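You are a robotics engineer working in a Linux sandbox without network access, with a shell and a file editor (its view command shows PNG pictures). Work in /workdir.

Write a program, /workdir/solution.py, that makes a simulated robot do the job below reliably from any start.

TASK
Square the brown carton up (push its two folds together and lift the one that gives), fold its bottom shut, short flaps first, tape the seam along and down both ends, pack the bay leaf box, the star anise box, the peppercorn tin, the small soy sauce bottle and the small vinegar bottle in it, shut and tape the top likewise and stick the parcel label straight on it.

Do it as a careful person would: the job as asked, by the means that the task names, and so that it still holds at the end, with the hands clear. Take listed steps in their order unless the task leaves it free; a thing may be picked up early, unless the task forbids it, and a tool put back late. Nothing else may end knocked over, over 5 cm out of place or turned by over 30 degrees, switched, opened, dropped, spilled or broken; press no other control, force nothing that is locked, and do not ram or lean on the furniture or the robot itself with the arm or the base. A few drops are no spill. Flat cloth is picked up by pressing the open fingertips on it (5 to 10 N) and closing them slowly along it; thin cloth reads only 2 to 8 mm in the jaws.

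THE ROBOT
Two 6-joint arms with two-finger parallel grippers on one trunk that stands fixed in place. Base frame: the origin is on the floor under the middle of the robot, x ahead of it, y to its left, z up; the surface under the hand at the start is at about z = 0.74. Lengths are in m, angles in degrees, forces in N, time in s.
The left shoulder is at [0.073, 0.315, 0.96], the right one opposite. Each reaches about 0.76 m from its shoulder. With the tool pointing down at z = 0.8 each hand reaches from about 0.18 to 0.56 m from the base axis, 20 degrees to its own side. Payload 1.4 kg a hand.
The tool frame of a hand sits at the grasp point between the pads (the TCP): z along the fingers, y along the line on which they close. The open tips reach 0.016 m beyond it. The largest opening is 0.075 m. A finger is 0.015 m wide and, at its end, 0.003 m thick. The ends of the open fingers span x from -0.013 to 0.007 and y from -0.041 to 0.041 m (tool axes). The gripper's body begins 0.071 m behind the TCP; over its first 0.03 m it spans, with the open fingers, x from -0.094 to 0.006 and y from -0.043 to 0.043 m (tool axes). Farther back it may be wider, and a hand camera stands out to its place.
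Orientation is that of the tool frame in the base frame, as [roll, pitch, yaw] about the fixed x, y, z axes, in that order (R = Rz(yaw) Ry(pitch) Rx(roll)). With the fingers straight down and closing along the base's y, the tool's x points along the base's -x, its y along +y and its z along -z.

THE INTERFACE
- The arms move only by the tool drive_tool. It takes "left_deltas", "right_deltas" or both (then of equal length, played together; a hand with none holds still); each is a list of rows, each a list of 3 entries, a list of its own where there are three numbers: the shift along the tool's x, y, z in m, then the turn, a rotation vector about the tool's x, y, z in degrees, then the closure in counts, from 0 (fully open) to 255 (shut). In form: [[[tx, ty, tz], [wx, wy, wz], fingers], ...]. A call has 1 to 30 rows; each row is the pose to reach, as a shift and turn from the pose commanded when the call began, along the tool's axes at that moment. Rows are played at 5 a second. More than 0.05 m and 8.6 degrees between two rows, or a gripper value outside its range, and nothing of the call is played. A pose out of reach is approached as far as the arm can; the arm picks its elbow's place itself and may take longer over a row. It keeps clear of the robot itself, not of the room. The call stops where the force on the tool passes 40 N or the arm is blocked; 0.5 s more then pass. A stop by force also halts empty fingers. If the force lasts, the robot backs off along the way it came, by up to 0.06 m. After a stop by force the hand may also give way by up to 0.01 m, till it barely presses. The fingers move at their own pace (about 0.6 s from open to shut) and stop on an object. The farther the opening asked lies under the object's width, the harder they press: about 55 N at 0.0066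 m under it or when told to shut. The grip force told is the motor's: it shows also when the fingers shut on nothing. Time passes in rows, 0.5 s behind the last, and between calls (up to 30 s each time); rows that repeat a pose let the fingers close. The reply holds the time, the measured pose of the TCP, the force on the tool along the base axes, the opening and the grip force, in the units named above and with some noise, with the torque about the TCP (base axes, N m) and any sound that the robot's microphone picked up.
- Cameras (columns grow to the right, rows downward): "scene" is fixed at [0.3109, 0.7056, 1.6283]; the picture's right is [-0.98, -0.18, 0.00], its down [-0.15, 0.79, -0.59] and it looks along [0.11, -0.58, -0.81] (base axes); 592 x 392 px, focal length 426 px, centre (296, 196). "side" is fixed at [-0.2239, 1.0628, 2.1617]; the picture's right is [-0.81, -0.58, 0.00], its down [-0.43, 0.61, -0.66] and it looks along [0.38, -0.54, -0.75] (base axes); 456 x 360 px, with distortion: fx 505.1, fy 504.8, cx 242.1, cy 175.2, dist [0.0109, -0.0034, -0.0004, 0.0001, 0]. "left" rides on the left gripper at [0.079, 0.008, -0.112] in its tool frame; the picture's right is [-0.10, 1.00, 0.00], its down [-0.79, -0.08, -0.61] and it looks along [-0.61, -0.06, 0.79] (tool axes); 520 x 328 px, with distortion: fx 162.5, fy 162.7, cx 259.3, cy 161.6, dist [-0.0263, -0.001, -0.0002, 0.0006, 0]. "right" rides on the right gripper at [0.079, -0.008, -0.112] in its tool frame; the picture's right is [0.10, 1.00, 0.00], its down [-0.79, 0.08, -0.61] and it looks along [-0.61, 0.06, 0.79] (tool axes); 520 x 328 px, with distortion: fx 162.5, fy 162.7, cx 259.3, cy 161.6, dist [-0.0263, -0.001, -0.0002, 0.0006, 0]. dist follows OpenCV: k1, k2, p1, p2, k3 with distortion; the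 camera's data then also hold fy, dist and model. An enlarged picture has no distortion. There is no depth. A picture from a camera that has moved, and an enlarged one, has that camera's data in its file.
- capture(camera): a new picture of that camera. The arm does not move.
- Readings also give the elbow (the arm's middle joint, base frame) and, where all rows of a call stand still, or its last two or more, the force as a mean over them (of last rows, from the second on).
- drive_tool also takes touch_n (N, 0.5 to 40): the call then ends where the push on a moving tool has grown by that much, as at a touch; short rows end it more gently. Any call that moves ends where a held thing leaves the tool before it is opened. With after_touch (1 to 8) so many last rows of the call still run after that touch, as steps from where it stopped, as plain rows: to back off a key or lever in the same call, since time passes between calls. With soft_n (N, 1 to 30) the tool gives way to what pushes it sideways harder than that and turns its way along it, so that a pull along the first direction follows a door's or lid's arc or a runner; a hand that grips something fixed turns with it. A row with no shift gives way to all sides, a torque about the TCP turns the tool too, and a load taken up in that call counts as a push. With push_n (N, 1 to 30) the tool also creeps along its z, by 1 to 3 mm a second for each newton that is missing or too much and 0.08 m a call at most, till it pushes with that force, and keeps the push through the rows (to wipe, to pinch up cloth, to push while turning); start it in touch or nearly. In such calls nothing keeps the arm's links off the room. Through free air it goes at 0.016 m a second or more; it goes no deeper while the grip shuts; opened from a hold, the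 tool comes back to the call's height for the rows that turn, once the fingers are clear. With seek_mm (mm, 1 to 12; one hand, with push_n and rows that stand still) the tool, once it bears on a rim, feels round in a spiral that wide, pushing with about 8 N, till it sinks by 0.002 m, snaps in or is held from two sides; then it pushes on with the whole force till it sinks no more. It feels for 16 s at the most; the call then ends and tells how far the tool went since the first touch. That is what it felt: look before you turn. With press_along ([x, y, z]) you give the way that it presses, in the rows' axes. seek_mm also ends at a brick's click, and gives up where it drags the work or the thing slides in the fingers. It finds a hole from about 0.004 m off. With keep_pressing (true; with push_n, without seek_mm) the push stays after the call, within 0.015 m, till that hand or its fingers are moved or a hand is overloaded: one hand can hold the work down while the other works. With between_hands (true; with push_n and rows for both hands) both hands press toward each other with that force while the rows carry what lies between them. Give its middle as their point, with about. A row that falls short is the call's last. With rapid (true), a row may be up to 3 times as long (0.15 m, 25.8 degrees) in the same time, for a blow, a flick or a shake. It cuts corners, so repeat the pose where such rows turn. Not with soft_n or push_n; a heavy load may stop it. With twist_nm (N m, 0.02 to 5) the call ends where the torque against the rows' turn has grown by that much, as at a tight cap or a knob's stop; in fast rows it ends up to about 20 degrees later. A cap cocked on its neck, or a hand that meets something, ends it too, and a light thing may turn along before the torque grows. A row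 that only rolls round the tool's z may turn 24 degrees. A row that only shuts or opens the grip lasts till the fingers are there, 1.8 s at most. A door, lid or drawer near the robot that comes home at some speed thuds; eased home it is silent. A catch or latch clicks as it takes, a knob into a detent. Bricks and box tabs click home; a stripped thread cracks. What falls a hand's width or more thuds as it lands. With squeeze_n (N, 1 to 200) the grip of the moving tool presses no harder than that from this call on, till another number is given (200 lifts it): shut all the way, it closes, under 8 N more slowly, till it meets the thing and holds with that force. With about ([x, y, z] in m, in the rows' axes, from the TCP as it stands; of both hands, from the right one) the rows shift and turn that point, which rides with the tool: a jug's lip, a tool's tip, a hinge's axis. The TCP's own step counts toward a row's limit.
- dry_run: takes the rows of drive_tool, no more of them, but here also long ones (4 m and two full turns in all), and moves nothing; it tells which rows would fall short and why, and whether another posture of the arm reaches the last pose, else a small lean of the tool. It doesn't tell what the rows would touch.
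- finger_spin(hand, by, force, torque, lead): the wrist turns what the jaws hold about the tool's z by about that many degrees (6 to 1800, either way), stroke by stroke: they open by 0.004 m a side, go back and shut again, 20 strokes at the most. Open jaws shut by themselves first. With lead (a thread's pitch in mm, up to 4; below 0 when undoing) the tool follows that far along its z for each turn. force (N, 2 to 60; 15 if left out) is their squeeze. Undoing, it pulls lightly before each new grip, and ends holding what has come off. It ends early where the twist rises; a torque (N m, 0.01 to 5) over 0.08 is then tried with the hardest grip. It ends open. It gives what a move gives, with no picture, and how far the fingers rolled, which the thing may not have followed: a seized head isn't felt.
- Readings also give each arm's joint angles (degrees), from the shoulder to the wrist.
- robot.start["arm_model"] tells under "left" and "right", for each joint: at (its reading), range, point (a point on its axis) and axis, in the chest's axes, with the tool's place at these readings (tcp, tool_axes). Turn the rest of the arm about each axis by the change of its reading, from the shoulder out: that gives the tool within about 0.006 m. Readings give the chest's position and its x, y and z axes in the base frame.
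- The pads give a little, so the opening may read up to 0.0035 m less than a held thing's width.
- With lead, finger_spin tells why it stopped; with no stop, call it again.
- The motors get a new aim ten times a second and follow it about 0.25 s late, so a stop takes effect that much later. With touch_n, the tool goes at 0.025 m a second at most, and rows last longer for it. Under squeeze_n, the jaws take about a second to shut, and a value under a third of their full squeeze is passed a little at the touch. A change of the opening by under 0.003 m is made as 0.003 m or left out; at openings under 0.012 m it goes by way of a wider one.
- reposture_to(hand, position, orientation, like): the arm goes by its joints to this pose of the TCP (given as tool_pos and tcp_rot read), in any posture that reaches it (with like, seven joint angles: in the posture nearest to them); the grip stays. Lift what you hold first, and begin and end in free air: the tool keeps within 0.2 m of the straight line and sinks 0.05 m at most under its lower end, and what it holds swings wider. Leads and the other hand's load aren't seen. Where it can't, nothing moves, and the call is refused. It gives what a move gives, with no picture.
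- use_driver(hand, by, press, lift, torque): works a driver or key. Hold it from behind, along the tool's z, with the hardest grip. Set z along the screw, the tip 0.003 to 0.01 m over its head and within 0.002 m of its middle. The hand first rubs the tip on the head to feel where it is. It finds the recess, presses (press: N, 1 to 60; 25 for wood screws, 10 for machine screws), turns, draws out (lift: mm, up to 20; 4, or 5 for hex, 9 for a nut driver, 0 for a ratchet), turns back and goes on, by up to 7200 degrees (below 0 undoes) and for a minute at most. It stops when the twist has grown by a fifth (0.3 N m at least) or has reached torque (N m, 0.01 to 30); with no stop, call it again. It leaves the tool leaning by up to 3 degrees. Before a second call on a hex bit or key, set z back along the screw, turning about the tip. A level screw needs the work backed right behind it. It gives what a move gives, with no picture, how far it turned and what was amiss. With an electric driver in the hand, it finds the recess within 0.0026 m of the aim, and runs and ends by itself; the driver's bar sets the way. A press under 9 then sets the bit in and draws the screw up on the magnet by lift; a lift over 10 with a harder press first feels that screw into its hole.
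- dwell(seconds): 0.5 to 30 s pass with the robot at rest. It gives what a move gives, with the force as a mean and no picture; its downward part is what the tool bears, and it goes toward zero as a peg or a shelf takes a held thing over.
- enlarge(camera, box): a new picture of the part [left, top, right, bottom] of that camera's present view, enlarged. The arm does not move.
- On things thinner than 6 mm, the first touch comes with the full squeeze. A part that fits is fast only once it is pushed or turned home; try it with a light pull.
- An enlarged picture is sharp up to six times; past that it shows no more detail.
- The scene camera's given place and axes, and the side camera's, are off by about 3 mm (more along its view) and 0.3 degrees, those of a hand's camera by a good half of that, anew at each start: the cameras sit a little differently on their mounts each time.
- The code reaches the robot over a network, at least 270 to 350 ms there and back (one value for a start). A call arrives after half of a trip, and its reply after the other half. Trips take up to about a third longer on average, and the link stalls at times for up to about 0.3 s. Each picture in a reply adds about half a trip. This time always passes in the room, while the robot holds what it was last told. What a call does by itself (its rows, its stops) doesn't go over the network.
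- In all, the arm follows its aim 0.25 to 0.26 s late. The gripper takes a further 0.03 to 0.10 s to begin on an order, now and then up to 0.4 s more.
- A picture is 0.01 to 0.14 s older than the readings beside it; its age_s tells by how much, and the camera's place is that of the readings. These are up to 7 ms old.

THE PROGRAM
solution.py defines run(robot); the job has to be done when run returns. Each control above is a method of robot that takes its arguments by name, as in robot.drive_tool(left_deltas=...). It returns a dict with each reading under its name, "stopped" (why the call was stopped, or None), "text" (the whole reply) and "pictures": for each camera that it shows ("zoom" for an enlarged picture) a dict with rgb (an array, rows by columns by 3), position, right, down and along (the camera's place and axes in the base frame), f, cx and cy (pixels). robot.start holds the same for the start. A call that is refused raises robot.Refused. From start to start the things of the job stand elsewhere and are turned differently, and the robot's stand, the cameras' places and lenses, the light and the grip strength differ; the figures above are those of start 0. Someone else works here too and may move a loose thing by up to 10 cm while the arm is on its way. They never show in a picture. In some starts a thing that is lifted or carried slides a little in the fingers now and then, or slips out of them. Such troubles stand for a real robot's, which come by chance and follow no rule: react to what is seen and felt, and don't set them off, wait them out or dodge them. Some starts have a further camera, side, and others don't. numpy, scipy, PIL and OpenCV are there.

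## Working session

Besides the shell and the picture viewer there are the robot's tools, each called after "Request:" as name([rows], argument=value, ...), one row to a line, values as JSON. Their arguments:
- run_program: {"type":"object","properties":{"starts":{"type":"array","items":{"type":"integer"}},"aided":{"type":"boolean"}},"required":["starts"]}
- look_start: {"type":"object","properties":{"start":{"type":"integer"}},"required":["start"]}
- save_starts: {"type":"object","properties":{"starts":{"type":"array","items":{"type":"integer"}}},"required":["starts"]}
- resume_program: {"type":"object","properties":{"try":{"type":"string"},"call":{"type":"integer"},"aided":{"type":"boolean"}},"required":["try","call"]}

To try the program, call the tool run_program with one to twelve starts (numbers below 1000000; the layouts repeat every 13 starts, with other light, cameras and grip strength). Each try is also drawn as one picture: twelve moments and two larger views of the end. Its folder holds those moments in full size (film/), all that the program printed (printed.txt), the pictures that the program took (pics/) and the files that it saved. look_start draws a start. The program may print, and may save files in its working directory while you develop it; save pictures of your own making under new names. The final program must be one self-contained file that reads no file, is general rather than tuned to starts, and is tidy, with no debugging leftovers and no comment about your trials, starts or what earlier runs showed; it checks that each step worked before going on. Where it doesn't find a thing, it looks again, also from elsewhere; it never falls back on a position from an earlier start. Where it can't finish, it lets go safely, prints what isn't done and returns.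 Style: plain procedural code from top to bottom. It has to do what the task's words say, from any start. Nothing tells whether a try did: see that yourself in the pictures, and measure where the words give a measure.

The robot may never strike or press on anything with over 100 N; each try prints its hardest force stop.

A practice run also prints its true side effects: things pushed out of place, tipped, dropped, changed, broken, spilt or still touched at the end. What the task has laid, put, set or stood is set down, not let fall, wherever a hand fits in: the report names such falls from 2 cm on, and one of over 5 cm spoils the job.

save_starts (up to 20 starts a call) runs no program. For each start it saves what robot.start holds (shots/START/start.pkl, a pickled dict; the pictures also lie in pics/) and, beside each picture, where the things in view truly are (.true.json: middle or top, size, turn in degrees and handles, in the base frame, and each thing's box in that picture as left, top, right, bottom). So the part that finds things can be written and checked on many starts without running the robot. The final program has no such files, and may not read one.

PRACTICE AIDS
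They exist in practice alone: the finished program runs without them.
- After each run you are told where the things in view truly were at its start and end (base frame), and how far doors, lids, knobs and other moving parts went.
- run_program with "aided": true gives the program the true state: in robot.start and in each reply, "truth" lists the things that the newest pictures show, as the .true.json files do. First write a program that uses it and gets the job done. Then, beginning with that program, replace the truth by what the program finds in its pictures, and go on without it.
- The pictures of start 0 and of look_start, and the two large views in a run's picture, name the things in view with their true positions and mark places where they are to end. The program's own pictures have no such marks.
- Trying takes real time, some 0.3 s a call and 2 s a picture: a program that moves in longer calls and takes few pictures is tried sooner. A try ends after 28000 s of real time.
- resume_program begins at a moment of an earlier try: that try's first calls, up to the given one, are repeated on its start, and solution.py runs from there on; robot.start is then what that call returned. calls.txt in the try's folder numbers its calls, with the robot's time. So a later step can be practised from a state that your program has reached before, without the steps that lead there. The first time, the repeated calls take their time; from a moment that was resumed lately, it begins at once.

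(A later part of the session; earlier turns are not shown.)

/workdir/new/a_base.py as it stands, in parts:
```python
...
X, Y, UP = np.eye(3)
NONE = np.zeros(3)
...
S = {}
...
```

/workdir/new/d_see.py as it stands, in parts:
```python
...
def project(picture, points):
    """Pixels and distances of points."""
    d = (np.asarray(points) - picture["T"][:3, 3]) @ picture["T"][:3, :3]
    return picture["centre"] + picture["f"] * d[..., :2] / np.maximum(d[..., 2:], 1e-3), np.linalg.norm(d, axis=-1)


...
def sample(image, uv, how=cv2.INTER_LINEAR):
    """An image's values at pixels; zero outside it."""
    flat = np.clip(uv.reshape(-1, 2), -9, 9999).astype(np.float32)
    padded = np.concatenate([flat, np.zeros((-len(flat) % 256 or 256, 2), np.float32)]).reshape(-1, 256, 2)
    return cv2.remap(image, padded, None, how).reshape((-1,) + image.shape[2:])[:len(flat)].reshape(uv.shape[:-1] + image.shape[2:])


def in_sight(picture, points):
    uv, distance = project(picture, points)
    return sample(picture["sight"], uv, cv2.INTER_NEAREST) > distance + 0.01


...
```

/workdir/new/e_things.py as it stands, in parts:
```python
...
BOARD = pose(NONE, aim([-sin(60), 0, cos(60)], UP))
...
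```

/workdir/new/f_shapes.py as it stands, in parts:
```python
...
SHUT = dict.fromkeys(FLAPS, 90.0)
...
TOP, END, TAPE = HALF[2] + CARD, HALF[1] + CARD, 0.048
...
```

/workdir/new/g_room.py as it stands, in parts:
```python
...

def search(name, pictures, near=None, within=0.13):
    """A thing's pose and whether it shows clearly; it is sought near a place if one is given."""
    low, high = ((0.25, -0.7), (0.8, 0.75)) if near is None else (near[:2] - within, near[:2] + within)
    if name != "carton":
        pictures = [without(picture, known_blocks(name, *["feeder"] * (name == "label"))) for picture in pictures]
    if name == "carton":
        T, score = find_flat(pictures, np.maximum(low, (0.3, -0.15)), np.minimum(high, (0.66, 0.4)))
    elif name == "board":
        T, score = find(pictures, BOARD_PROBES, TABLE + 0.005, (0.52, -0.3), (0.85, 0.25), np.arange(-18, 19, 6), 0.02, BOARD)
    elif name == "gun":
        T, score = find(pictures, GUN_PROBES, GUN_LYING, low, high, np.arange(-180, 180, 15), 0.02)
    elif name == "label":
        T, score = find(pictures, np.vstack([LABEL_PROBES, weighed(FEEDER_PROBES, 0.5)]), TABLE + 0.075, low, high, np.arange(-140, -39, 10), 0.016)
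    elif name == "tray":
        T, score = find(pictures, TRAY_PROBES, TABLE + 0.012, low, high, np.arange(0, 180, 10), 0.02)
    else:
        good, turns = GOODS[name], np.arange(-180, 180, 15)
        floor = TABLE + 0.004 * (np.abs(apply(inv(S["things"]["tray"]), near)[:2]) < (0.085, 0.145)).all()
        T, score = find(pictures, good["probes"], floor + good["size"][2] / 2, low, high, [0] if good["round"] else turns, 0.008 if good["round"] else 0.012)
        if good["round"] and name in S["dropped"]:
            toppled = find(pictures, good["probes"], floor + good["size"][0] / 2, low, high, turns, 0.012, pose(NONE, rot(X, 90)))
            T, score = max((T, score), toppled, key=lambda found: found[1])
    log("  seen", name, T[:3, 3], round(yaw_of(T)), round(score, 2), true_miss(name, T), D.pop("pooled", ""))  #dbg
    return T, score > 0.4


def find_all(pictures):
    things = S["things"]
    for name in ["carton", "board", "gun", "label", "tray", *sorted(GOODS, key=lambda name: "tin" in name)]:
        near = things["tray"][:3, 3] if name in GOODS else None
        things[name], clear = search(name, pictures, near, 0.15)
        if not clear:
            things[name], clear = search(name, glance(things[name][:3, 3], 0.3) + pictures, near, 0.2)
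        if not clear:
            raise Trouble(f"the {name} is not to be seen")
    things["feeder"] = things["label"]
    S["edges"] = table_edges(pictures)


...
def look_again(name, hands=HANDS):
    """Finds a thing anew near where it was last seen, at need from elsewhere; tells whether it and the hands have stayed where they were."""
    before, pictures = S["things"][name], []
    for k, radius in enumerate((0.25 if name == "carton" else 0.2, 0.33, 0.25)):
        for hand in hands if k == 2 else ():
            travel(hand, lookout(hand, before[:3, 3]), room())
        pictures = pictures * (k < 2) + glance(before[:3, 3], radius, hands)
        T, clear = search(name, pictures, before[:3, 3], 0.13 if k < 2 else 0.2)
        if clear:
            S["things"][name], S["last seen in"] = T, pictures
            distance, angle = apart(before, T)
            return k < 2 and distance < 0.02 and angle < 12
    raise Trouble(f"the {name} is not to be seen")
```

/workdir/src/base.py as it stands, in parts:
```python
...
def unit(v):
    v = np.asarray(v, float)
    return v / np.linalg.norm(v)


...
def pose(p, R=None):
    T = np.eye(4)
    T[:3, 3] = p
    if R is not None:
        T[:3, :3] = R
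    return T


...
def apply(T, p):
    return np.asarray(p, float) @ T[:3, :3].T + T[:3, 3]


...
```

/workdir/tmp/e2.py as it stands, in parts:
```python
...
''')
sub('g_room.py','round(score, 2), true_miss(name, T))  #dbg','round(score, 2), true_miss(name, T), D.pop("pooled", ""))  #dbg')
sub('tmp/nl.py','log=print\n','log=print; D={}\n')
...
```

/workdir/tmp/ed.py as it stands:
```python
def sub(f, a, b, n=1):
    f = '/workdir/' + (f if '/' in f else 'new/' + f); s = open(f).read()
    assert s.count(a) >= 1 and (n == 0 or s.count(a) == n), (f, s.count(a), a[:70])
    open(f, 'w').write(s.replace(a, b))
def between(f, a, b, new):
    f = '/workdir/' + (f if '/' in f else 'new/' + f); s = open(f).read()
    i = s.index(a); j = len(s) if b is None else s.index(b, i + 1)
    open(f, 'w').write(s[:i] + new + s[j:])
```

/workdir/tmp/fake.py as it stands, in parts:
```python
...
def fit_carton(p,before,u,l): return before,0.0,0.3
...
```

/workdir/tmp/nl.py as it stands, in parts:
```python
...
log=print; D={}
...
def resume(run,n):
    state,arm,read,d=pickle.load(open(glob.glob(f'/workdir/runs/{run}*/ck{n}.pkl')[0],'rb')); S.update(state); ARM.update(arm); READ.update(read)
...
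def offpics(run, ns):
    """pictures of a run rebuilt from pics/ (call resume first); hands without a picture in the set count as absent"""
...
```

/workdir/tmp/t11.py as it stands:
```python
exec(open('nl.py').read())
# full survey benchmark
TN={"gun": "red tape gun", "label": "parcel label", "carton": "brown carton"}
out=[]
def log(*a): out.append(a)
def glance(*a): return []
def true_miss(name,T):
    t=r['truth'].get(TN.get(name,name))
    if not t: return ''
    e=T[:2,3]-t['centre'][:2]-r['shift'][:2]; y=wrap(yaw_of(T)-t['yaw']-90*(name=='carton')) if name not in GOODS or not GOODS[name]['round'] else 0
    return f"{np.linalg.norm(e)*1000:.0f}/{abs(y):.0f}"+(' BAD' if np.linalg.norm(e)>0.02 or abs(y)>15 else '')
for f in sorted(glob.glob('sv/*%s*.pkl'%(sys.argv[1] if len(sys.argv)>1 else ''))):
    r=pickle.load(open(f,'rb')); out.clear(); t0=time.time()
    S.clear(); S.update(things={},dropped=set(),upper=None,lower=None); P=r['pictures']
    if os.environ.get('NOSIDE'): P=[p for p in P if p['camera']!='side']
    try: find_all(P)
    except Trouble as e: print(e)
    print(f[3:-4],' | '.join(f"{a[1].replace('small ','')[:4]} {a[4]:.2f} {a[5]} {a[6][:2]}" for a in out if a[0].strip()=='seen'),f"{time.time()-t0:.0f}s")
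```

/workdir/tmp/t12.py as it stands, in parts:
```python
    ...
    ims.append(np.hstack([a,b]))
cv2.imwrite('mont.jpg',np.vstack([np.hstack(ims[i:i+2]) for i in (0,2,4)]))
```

```bash
cd /workdir/tmp; cat > e3.py <<'E'
from ed import *
sub('g_room.py','''TABLE + 0.012, low, high, np.arange(0, 180, 10), 0.02)''','''TABLE + 0.012, np.maximum(low, (0.3, 0)), high, np.arange(0, 180, 7.5), step)''')
sub('g_room.py','''def search(name, pictures, near=None, within=0.13):''','''def search(name, pictures, near=None, within=0.13, step=0.012):''')
sub('g_room.py','''np.arange(-18, 19, 6), 0.02, BOARD)''','''np.arange(-18, 19, 6), 1.5 * step, BOARD)''')
sub('g_room.py','''np.arange(-180, 180, 15), 0.02)''','''np.arange(-180, 180, 12), 1.5 * step)''')
sub('g_room.py','''np.arange(-140, -39, 10), 0.016)''','''np.arange(-140, -39, 10), 1.3 * step)''')
sub('g_room.py','''0.008 if good["round"] else 0.012)''','''step / 2 if good["round"] else step)''')
sub('g_room.py','''turns, 0.012, pose(NONE''','''turns, step, pose(NONE''')
sub('g_room.py','''+ pictures, near, 0.2)''','''+ pictures, near, 0.2, 0.008)''')
sub('g_room.py','''0.13 if k < 2 else 0.2)''','''*((0.13, 0.012), (0.13, 0.008), (0.25, 0.009))[k])''')
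E
python3 e3.py; python3 t11.py | sed 's/ \[[^]]*\]//g'; NOSIDE=1 python3 t11.py | sed 's/ \[[^]]*\]//g'
```

```text
102_start41 cart 1.21 0/0  | boar 0.57  | gun 0.82 4/0 | labe 0.87 5/0 | tray 0.89  | bay  0.80 4/2 | star 0.67 3/1 | soy  0.73 5/0 | vine 0.68 4/0 | pepp 0.73 4/0 28s
102_start42 cart 1.38 0/0  | boar 0.64  | gun 0.67 3/0 | labe 0.87 3/0 | tray 0.87  | bay  0.74 3/1 | star 0.64 3/0 | soy  0.65 3/0 | vine 0.74 2/0 | pepp 0.81 2/0 27s
102_start43 cart 1.55 0/1  | boar 0.57  | gun 0.76 5/0 | labe 0.90 1/2 | tray 0.81  | bay  0.86 2/0 | star 0.63 2/0 | soy  0.72 3/0 | vine 0.75 1/0 | pepp 0.69 2/0 26s
102_start44 cart 1.26 0/0  | boar 0.60  | gun 0.79 4/2 | labe 0.88 5/0 | tray 0.72  | bay  0.74 3/0 | star 0.62 6/3 | soy  0.81 4/0 | vine 0.63 4/0 | pepp 0.80 4/0 26s
102_start45 cart 1.40 1/0  | boar 0.57  | gun 0.78 3/2 | labe 0.88 1/0 | tray 0.93  | bay  0.78 3/0 | star 0.62 1/0 | soy  0.76 3/0 | vine 0.63 2/0 | pepp 0.84 4/0 26s
102_start46 cart 1.33 0/1  | boar 0.61  | gun 0.78 5/1 | labe 0.85 3/2 | tray 0.92  | bay  0.85 1/0 | star 0.57 2/0 | soy  0.76 1/0 | vine 0.76 3/0 | pepp 0.78 2/0 24s
102_start47 cart 1.51 0/1  | boar 0.60  | gun 0.81 0/2 | labe 0.88 4/1 | tray 0.69  | bay  0.58 3/0 | star 0.49 5/0 | soy  0.66 3/0 | vine 0.55 5/0 | pepp 0.68 4/0 27s
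102_start48 cart 1.70 0/0  | boar 0.59  | gun 0.77 3/0 | labe 0.92 3/1 | tray 0.74  | bay  0.83 3/1 | star 0.65 4/0 | soy  0.75 2/0 | vine 0.73 2/0 | pepp 0.79 2/0 29s
102_start41 cart 0.64 1/1  | boar 0.57  | gun 0.84 3/0 | labe 0.87 5/0 | tray 0.75  | bay  0.79 5/2 | star 0.52 3/0 | soy  0.74 7/0 | vine 0.70 5/0 | pepp 0.70 4/0 28s
102_start42 cart 1.35 0/0  | boar 0.64  | gun 0.67 3/0 | labe 0.87 3/0 | tray 0.68  | bay  0.66 4/1 | star 0.60 3/0 | soy  0.65 3/0 | vine 0.60 3/0 | pepp 0.69 2/0 29s
102_start43 cart 1.36 1/1  | boar 0.57  | gun 0.76 5/0 | labe 0.89 0/0 | tray 0.81  | bay  0.86 2/0 | star 0.63 2/0 | soy  0.72 3/0 | vine 0.75 2/0 | pepp 0.71 2/0 28s
102_start44 cart 0.53 1/0  | boar 0.60  | gun 0.79 4/2 | labe 0.88 6/0 | tray 0.72  | bay  0.74 3/0 | star 0.62 6/3 | soy  0.80 4/0 | vine 0.59 4/0 | pepp 0.80 4/0 28s
102_start45 cart 1.27 2/0  | boar 0.57  | gun 0.78 3/1 | labe 0.88 4/1 | tray 0.79  | bay  0.78 3/1 | star 0.61 1/0 | soy  0.78 3/0 | vine 0.60 3/0 | pepp 0.84 3/0 27s
102_start46 cart 1.36 4/0  | boar 0.61  | gun 0.77 5/1 | labe 0.84 4/1 | tray 0.92  | bay  0.85 1/0 | star 0.56 2/1 | soy  0.76 1/0 | vine 0.76 3/0 | pepp 0.78 2/0 27s
102_start47 cart 1.03 4/0  | boar 0.60  | gun 0.68 1/2 | labe 0.86 4/1 | tray 0.69  | bay  0.58 3/0 | star 0.54 6/8 | soy  0.61 4/0 | vine 0.56 7/0 | pepp 0.69 5/0 28s
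102_start48 cart 1.45 0/0  | boar 0.59  | gun 0.77 3/0 | labe 0.88 2/1 | tray 0.74  | bay  0.83 3/1 | star 0.65 4/0 | soy  0.75 2/0 | vine 0.73 2/0 | pepp 0.79 2/0 25s
```

```bash
cd /workdir/runs; grep -h "^over\|^square" 102*/log.txt | cut -c1-150; awk '/^roof/{n++} n==1' 102_start48/log.txt | head -60 | cut -c1-130
```

```text
over 0 [1 -2 1] [-1 1 0] c=[463 -20 826] y=13 t=4 lw=133 B:l0,r0,b0 T:l0,r0
square c=[459 -14 818] y=12 t=0 lw=92 B:l0,r0,f0 T:l-0,r0
over 10 [2 -11 4] [3 -8 2] c=[371 148 828] y=5 t=5 lw=135 B:l0,r-0,f0,b0 T:l0
square c=[366 143 818] y=6 t=0 lw=92 B:l0,r-0,b0 T:l0,r0
over 0 [-1 -1 4] [1 2 1] c=[356 21 827] y=0 t=4 lw=133 B:l0,r-0,b0 T:l0,r-0
square c=[356 25 818] y=0 t=0 lw=92 B:l0,r-0,f0 T:l0,r-0
over 80 [2 2 8] [-9 -16 7] c=[331 -99 828] y=-7 t=5 lw=132 B:l0,r-0,b0 T:l0,r-0
over 0 [4 -1 4] [-2 1 0] c=[369 -24 826] y=0 t=4 lw=132 B:l1,r-0,f0,b0 T:r-0
square c=[365 -19 818] y=-1 t=0 lw=90 B:l1,r0,f0 T:l0,r0
over 70 [2 -3 2] [1 -1 1] c=[344 -25 827] y=-2 t=5 lw=133 B:l0,r-0,b0 T:l0,r-0
square c=[341 -19 818] y=-2 t=0 lw=92 B:l-0,r0,f0 T:l-0,r0
over 0 [2 0 7] [1 1 1] c=[365 177 826] y=4 t=4 lw=131 B:l0,r-0,b0 T:l0,r-0
square c=[364 184 818] y=4 t= lw=90 B:l0,r0,f0,b0 T:l-0,r0
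over 60 [5 -11 0] [-5 -8 2] c=[444 -82 828] y=2 t=5 lw=135 B:l0,r-0,f0,b0 T:l0
square c=[437 -72 818] y=1 t=0 lw=92 B:l-0,r0,f0 T:l-0,r0
roof [-4 3 2] c=[505 -78 911] y=50 t=90 lw=89 B:l90,r90,f90,b90 T:l-0
roll [-146 -5] 86 0 at [-3 -144 -3] trim [2 -1 -2]
roll [-134 -5] 86 0 at [-1 -133 -16] trim [3 -2 6]
roll [-126 -5] 86 2 at [0 -126 -7] trim [3 0 7]
roll [-126 -5] 86 5 at [0 -121 -8] trim [3 0 9]
roll [-126 -5] 86 5 at [0 -121 -8] trim [2 0 10]
roll [-121 5] 86 5.0 at [-3 -120 -1] trim [5 0 15]
roll [-121 15] 86 5.0 at [-1 -120 14] trim [6 0 15] heard: rip
roll [-121 24] 86 4.9 at [1 -120 24] trim [5 0 15] heard: rip
roll [-121 34] 86 4.2 at [1 -121 38] trim [5 0 13] heard: rip
roll [-121 45] 86 3.5 at [1 -122 47] trim [4 0 11]
roll [-121 55] 86 3.0 at [1 -122 54] trim [4 0 11]
roll [-121 64] 86 3.0 at [4 -98 69] trim [1 0 8]
roll [-98 64] 86 5 at [-1 -82 66] trim [2 -11 0] heard: rip
roll [-78 64] 83 5 at [0 -80 67] trim [2 -9 0]
roll [-59 64] 79 5 at [2 -75 67] trim [0 2 0]
roll [-39 64] 76 5 at [3 -45 67] trim [-2 6 0] heard: rip
roll [-20 64] 75 5 at [0 -20 67] trim [-1 7 0] heard: rip
roll [0 64] 75 5 at [0 -2 67] trim [-1 8 0] heard: rip
roll [18 64] 66 5 at [1 21 67] trim [-2 6 0] heard: rip
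roll [35 64] 58 5 at [-2 35 66] trim [0 6 0] heard: rip
roll [53 64] 49 5 at [-5 55 65] trim [3 4 0] heard: rip
roll [70 64] 40 5 at [-4 70 65] trim [6 4 0] heard: rip
roll [85 65] 40 3.5 at [-1 81 66] trim [7 7 0] heard: rip
roll [93 65] 40 3.5 at [0 93 66] trim [7 7 0]
roll [101 65] 40 3.5 at [1 101 66] trim [6 7 0]
roll [109 65] 40 3.5 at [0 109 66] trim [6 7 0]
roll [117 65] 40 3.5 at [-5 129 45] trim [10 -1 0]
roll [129 45] 40 4.5 at [1 122 46] trim [9 0 0] heard: rip
roll [122 35] 40 4.5 at [4 121 40] trim [7 0 -3]
roll [121 25] 40 4.5 at [4 122 28] trim [4 0 -5] heard: rip
roll [122 15] 40 4.5 at [3 122 17] trim [2 0 -6] heard: rip
roll [122 5] 40 4.5 at [1 122 5] trim [1 0 -6]
roll [122 -5] 40 4.5 at [1 122 -5] trim [0 0 -6]
roll [122 -5] 48 4.5 at [-4 118 -15] trim [3 0 1]
roll [122 -5] 56 4.5 at [6 119 0] trim [-2 0 -3] heard: snap
roll [122 -5] 64 4.5 at [13 122 9] trim [-11 0 -13]
roll [142 -5] 50 0 at [-10 145 -16] trim [-4 -2 -5]
carton [512 -82] moved [6 0] 3 0.31/0.44/464 0.19/0.52/499 miss [2 -2] 1
tape [9 9 9 8 8 8 8 8 8 8 8 4 3 3 3 9 8 8 8]
CHECK 5 tape its bottom t=715.5 cpu=64 04:07 293MB
end place 0.65
nip room [np.float64(0.89), np.float64(0.94)]
carton [511 -82] moved [-1 0] 0 0.30/0.35/529 miss [1 -3] 0
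nip [543 -115 928] 0 [-2 -1 -15] [1 1 -5]
carton [513 -111] moved [-2 -1] 2 0.26/0.60/268 0.04/0.06/415 miss [1 -4] 0
end grip right 0.72 [-77 20 106] [0. 0.342 -0.94 ] [500 -120] 15
carton [512 -108] moved [0 2] 0 0.29/0.65/546 miss [0 -1] 0
pinch ('right', 0.0026, array([0, 1, 0]))
carton [499 -120] moved [-1 0] 0 0.29/0.72/490 0.05/0.09/466 miss [0 -1] 0
stood c=[499 -118 748] y=195 t=90 lw=89 B:f90 T:l-0,r1,f-1,b1
place [0.403 0.053] 10 score 0.66
carton [500 -122] moved [1 -2] 0 0.26/0.66/404 miss [1 -3] 0
pinch ('left', 0.0029, array([0, 0, -4])) ('right', 0.0029, array([3, 2, 1]))
placed [403 53 792] 10 c=[401 53 749] y=190 t=90 lw=89 B:l90,r90 T:l0,r-1,f-1,b1
CHECK 6 turn it over t=855.0 cpu=79 04:11 293MB
take peppercorn tin score 1.0 tool [0.341 -0.591 -0.731]
seen peppercorn tin [0.486 0.356 0.772] 0 0.7 miss [-4 4] -65
took 0.0487 [-1 -1 -1]
carton [402 51] moved [0 -1] 1 0.26/0.69/345 miss [1 -2] -1
```

```bash
cd /workdir/tmp; cat > t13.py <<'E'
exec(open('nl.py').read())
sets=[(41,4,514),(43,4,406),(43,4,514),(45,4,441),(46,4,337),(46,4,446),(46,8,885),(48,4,334),(48,8,794)]
out=[]
for s,ck,n in sets:
    run=f'102_start{s}'; resume(run,ck); P=offpics(run,range(n,n+4))
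    B,_,score=fit_carton(P,S['things']['carton'],SHUT,S['lower']); out.append((s,n,B,[{k:v for k,v in p.items() if k!='edges'} for p in P])); print(s,n,[p['camera'] for p in P],round(score,2))
pickle.dump(out,open('taped.pkl','wb'))
E
python3 t13.py; cat > t14.py <<'E'
exec(open('nl.py').read())
out=pickle.load(open('taped.pkl','rb'))
# unrolled view of the seam from each picture
s_=np.arange(-END-0.075,END+0.075,0.0012); x=np.arange(-0.07,0.07,0.0012)
line_=np.array([[np.clip(v,-END,END),TOP-max(abs(v)-END,0),(np.sign(v) if abs(v)>END else 0),float(abs(v)<=END)] for v in s_])
rows=[]
for s,n,B,P in out:
    ims=[]
    for p in P:
        pl=apply(B,np.stack(np.broadcast_arrays(x[:,None],line_[None,:,0],line_[None,:,1]),-1)); N=np.column_stack([0*s_,line_[:,2:]])@B[:3,:3].T
        f=(unit(p['T'][:3,3]-pl)*N).sum(-1); im=sample(p['rgb'],project(p,pl)[0])*((f>0.1)&in_sight(p,pl))[...,None]
        im=np.ascontiguousarray(im[...,::-1]).astype(np.uint8); cv2.putText(im,f"{s}/{n} {p['camera']}",(2,12),0,0.4,(0,255,255)); ims.append(im)
    rows.append(np.hstack(ims+[np.zeros_like(im)]*(4-len(ims))))
cv2.imwrite('mont.jpg',np.vstack(rows),[1,92])
E
python3 t14.py
```

```text
41 514 ['scene', 'side', 'left', 'right'] 0.21
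43 406 ['scene', 'side', 'left', 'right'] 0.32
43 514 ['scene', 'side', 'left', 'right'] 0.3
45 441 ['scene', 'side', 'left', 'right'] 0.3
46 337 ['scene', 'side', 'left', 'right'] 0.29
46 446 ['scene', 'side', 'left', 'right'] 0.28
46 885 ['scene', 'side', 'left', 'right'] 0.26
48 334 ['scene', 'side', 'left', 'right'] 0.31
48 794 ['scene', 'side', 'left', 'right'] 0.28
```

View /workdir/tmp/mont.jpg

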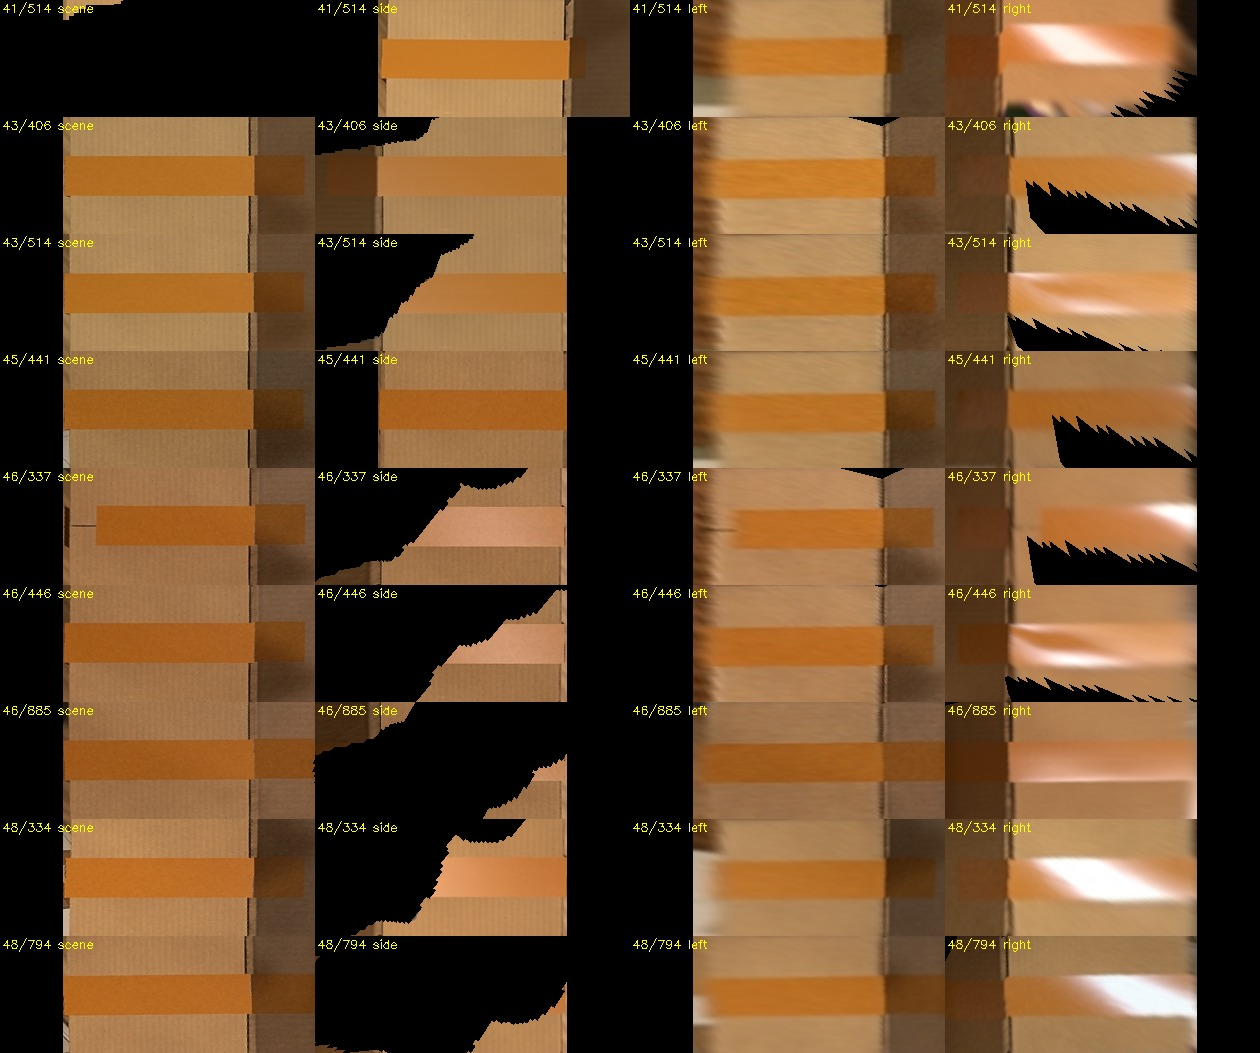

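```bash
cd /workdir/tmp; cat > t15.py <<'E'
exec(open('nl.py').read())
out=pickle.load(open('taped.pkl','rb'))
spots = np.array([[0, y, TOP, *UP] for y in np.linspace(-0.1, 0.1, 11)] + [[0, s * END, TOP - z, *(s * Y)] for s in (-1, 1) for z in (0.012, 0.022, 0.032, 0.042,0.075,0.085)])
for s,n,B,P in out:
    places=np.stack([apply(B, spots[:, :3] + x * X) for x in (0, -0.042, 0.042)])
    for name,w in (('R/G',[1,-1,0]),('R/B',[1,0,-1])):
        best=np.full(len(spots),-9.0)
        for picture in P:
            logs = np.log(cv2.GaussianBlur(picture["rgb"].astype(np.float32), (0, 0), 1.2) + 5)
            v=np.mean([sample(logs@np.float32(w), project(picture, places+d*B[:3,0])[0]) for d in (-0.008,-0.004,0,0.004,0.008)],0)
            seen = in_sight(picture, places).all(0) & ((unit(picture["T"][:3, 3] - places[0]) * (spots[:, 3:] @ B[:3, :3].T)).sum(1) > 0.25)
            best[seen] = np.maximum(best, v[0] - v[1:].mean(0))[seen]
        b=np.maximum(best*100,-99).round().astype(int); print(s,n,name,b[:11],b[11:17],b[17:])
E
python3 t15.py; cd ../runs;  awk '/^roof/{n++} n==2' 102_start48/log.txt | head -43 | cut -c1-130 | tail -41 | awk 'NR>4&&NR<14 || NR>20'
```

```text
41 514 R/G [23 23 23 22 22 22 22 22 22 22 22] [20 16 16 17  4  0] [24 14 -1 -2 -2  0]
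41 514 R/B [92 90 89 88 89 88 86 85 84 81 83] [59 39 35 44 12  0] [95 51 -5 -7 -3 -1]
43 406 R/G [23 23 23 22 23 22 22 22 22 22 22] [10 10 10  9  0  0] [21 20 19 19 -1  0]
43 406 R/B [92 91 90 88 89 88 86 87 87 87 86] [9 8 6 5 1 0] [83 79 77 77 -2 -1]
43 514 R/G [24 23 23 23 22 23 22 22 22 23 22] [13 12 13 12  0  0] [23 21 21 20 -2  0]
43 514 R/B [96 93 94 92 90 94 92 90 91 91 92] [22 18 20 21  0 -1] [92 84 86 84 -4 -1]
45 441 R/G [24 23 23 23 23 23 22 23 23 23 23] [10  9 10 10  0  0] [23 22 21 20 -2 -1]
45 441 R/B [93 89 88 88 90 82 84 83 83 85 88] [9 7 8 8 1 0] [95 78 80 79 -5 -1]
46 337 R/G [ 0  0 24 22 23 23 23 23 23 24 22] [13 13 14 14  0  0] [19 19 19 20  0  0]
46 337 R/B [ 0 -2 93 90 94 88 91 88 88 87 85] [24 23 25 25 -1  1] [74 75 75 77 -1  0]
46 446 R/G [24 25 23 23 23 23 23 23 23 24 24] [19 19 19 19  0 -1] [22 20 20 18 -1  0]
46 446 R/B [97 98 92 88 90 85 87 89 87 87 86] [66 67 70 74  0  0] [84 79 79 75 -3 -1]
46 885 R/G [23 23 23 23 24 24 23 23 23 22 23] [18 17 18 17 19 17] [23 23 22 23 23 23]
46 885 R/B [88 89 87 89 90 92 89 87 86 86 85] [65 63 65 62 70 73] [88 86 87 86 87 86]
48 334 R/G [24 23 23 23 23 23 22 22 22 22 22] [17 15 15 15  0  0] [22 21 20 20 -2 -1]
48 334 R/B [90 87 87 85 81 80 78 76 77 78 80] [43 36 33 32  1  2] [88 82 76 76 -5 -3]
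48 794 R/G [23 23 23 23 23 23 22 22 23 22 23] [ 16  15  15  15 -99 -99] [23 23 21 21 21 22]
48 794 R/B [94 87 84 86 87 88 86 85 86 85 86] [ 36  35  39  42 -99 -99] [87 84 82 82 84 85]
roll [-121 5] 86 5.0 at [-1 -120 4] trim [3 0 9] heard: snap, rip
roll [-121 15] 86 5.0 at [-3 -120 12] trim [4 0 11]
roll [-121 24] 86 4.9 at [-2 -120 21] trim [5 0 13] heard: rip
roll [-121 34] 86 4.2 at [-1 -121 33] trim [6 0 14]
roll [-121 45] 86 3.5 at [0 -122 45] trim [6 0 14] heard: rip
roll [-121 55] 86 3.0 at [6 -112 64] trim [2 0 7] heard: rip
roll [-121 64] 86 3.0 at [0 -74 66] trim [2 0 6]
roll [-74 64] 82 5 at [0 -68 65] trim [2 -4 0] heard: rip
roll [-59 64] 80 5 at [1 -66 64] trim [1 1 0]
roll [70 64] 40 5 at [-1 68 63] trim [5 3 0] heard: rip
roll [85 63] 40 3.5 at [-2 82 63] trim [6 6 0] heard: rip
roll [93 63] 40 3.5 at [-1 92 64] trim [7 6 0]
roll [101 63] 40 3.5 at [0 100 64] trim [7 7 0] heard: rip
roll [109 63] 40 3.5 at [0 110 64] trim [6 6 0]
roll [117 63] 40 3.5 at [-2 128 48] trim [8 -2 0]
roll [128 48] 40 4.5 at [1 123 46] trim [7 0 1] heard: rip
roll [123 37] 40 4.5 at [3 122 41] trim [5 0 -1]
roll [122 26] 40 4.5 at [3 123 28] trim [3 0 -3] heard: rip
roll [123 15] 40 4.5 at [3 123 16] trim [1 0 -3]
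roll [123 4] 40 4.5 at [1 123 4] trim [0 0 -3] heard: rip
roll [123 -7] 40 4.5 at [1 123 -6] trim [0 0 -4] heard: snap, rip
roll [123 -7] 48 4.5 at [0 122 -10] trim [0 0 -1] heard: rip
roll [123 -7] 56 4.5 at [2 120 -2] trim [-1 0 -5] heard: snap
roll [123 -7] 64 4.5 at [16 122 7] trim [-13 0 -14]
roll [143 -7] 50 0 at [-13 145 -21] trim [-3 -1 -4]
carton [509 -151] moved [2 -1] 0 0.28/0.36/340 0.14/0.11/402 miss [-2 0] -0
tape [10 8 9 9 9 9 8 9 9 8 9 4 3 4 4 9 9 8 8]
CHECK 9 tape its top t=1522.5 cpu=109 04:32 293MB
place [0.515 -0.11 ] 80 score 0.71
nip room [np.float64(0.81), np.float64(0.91)]
```

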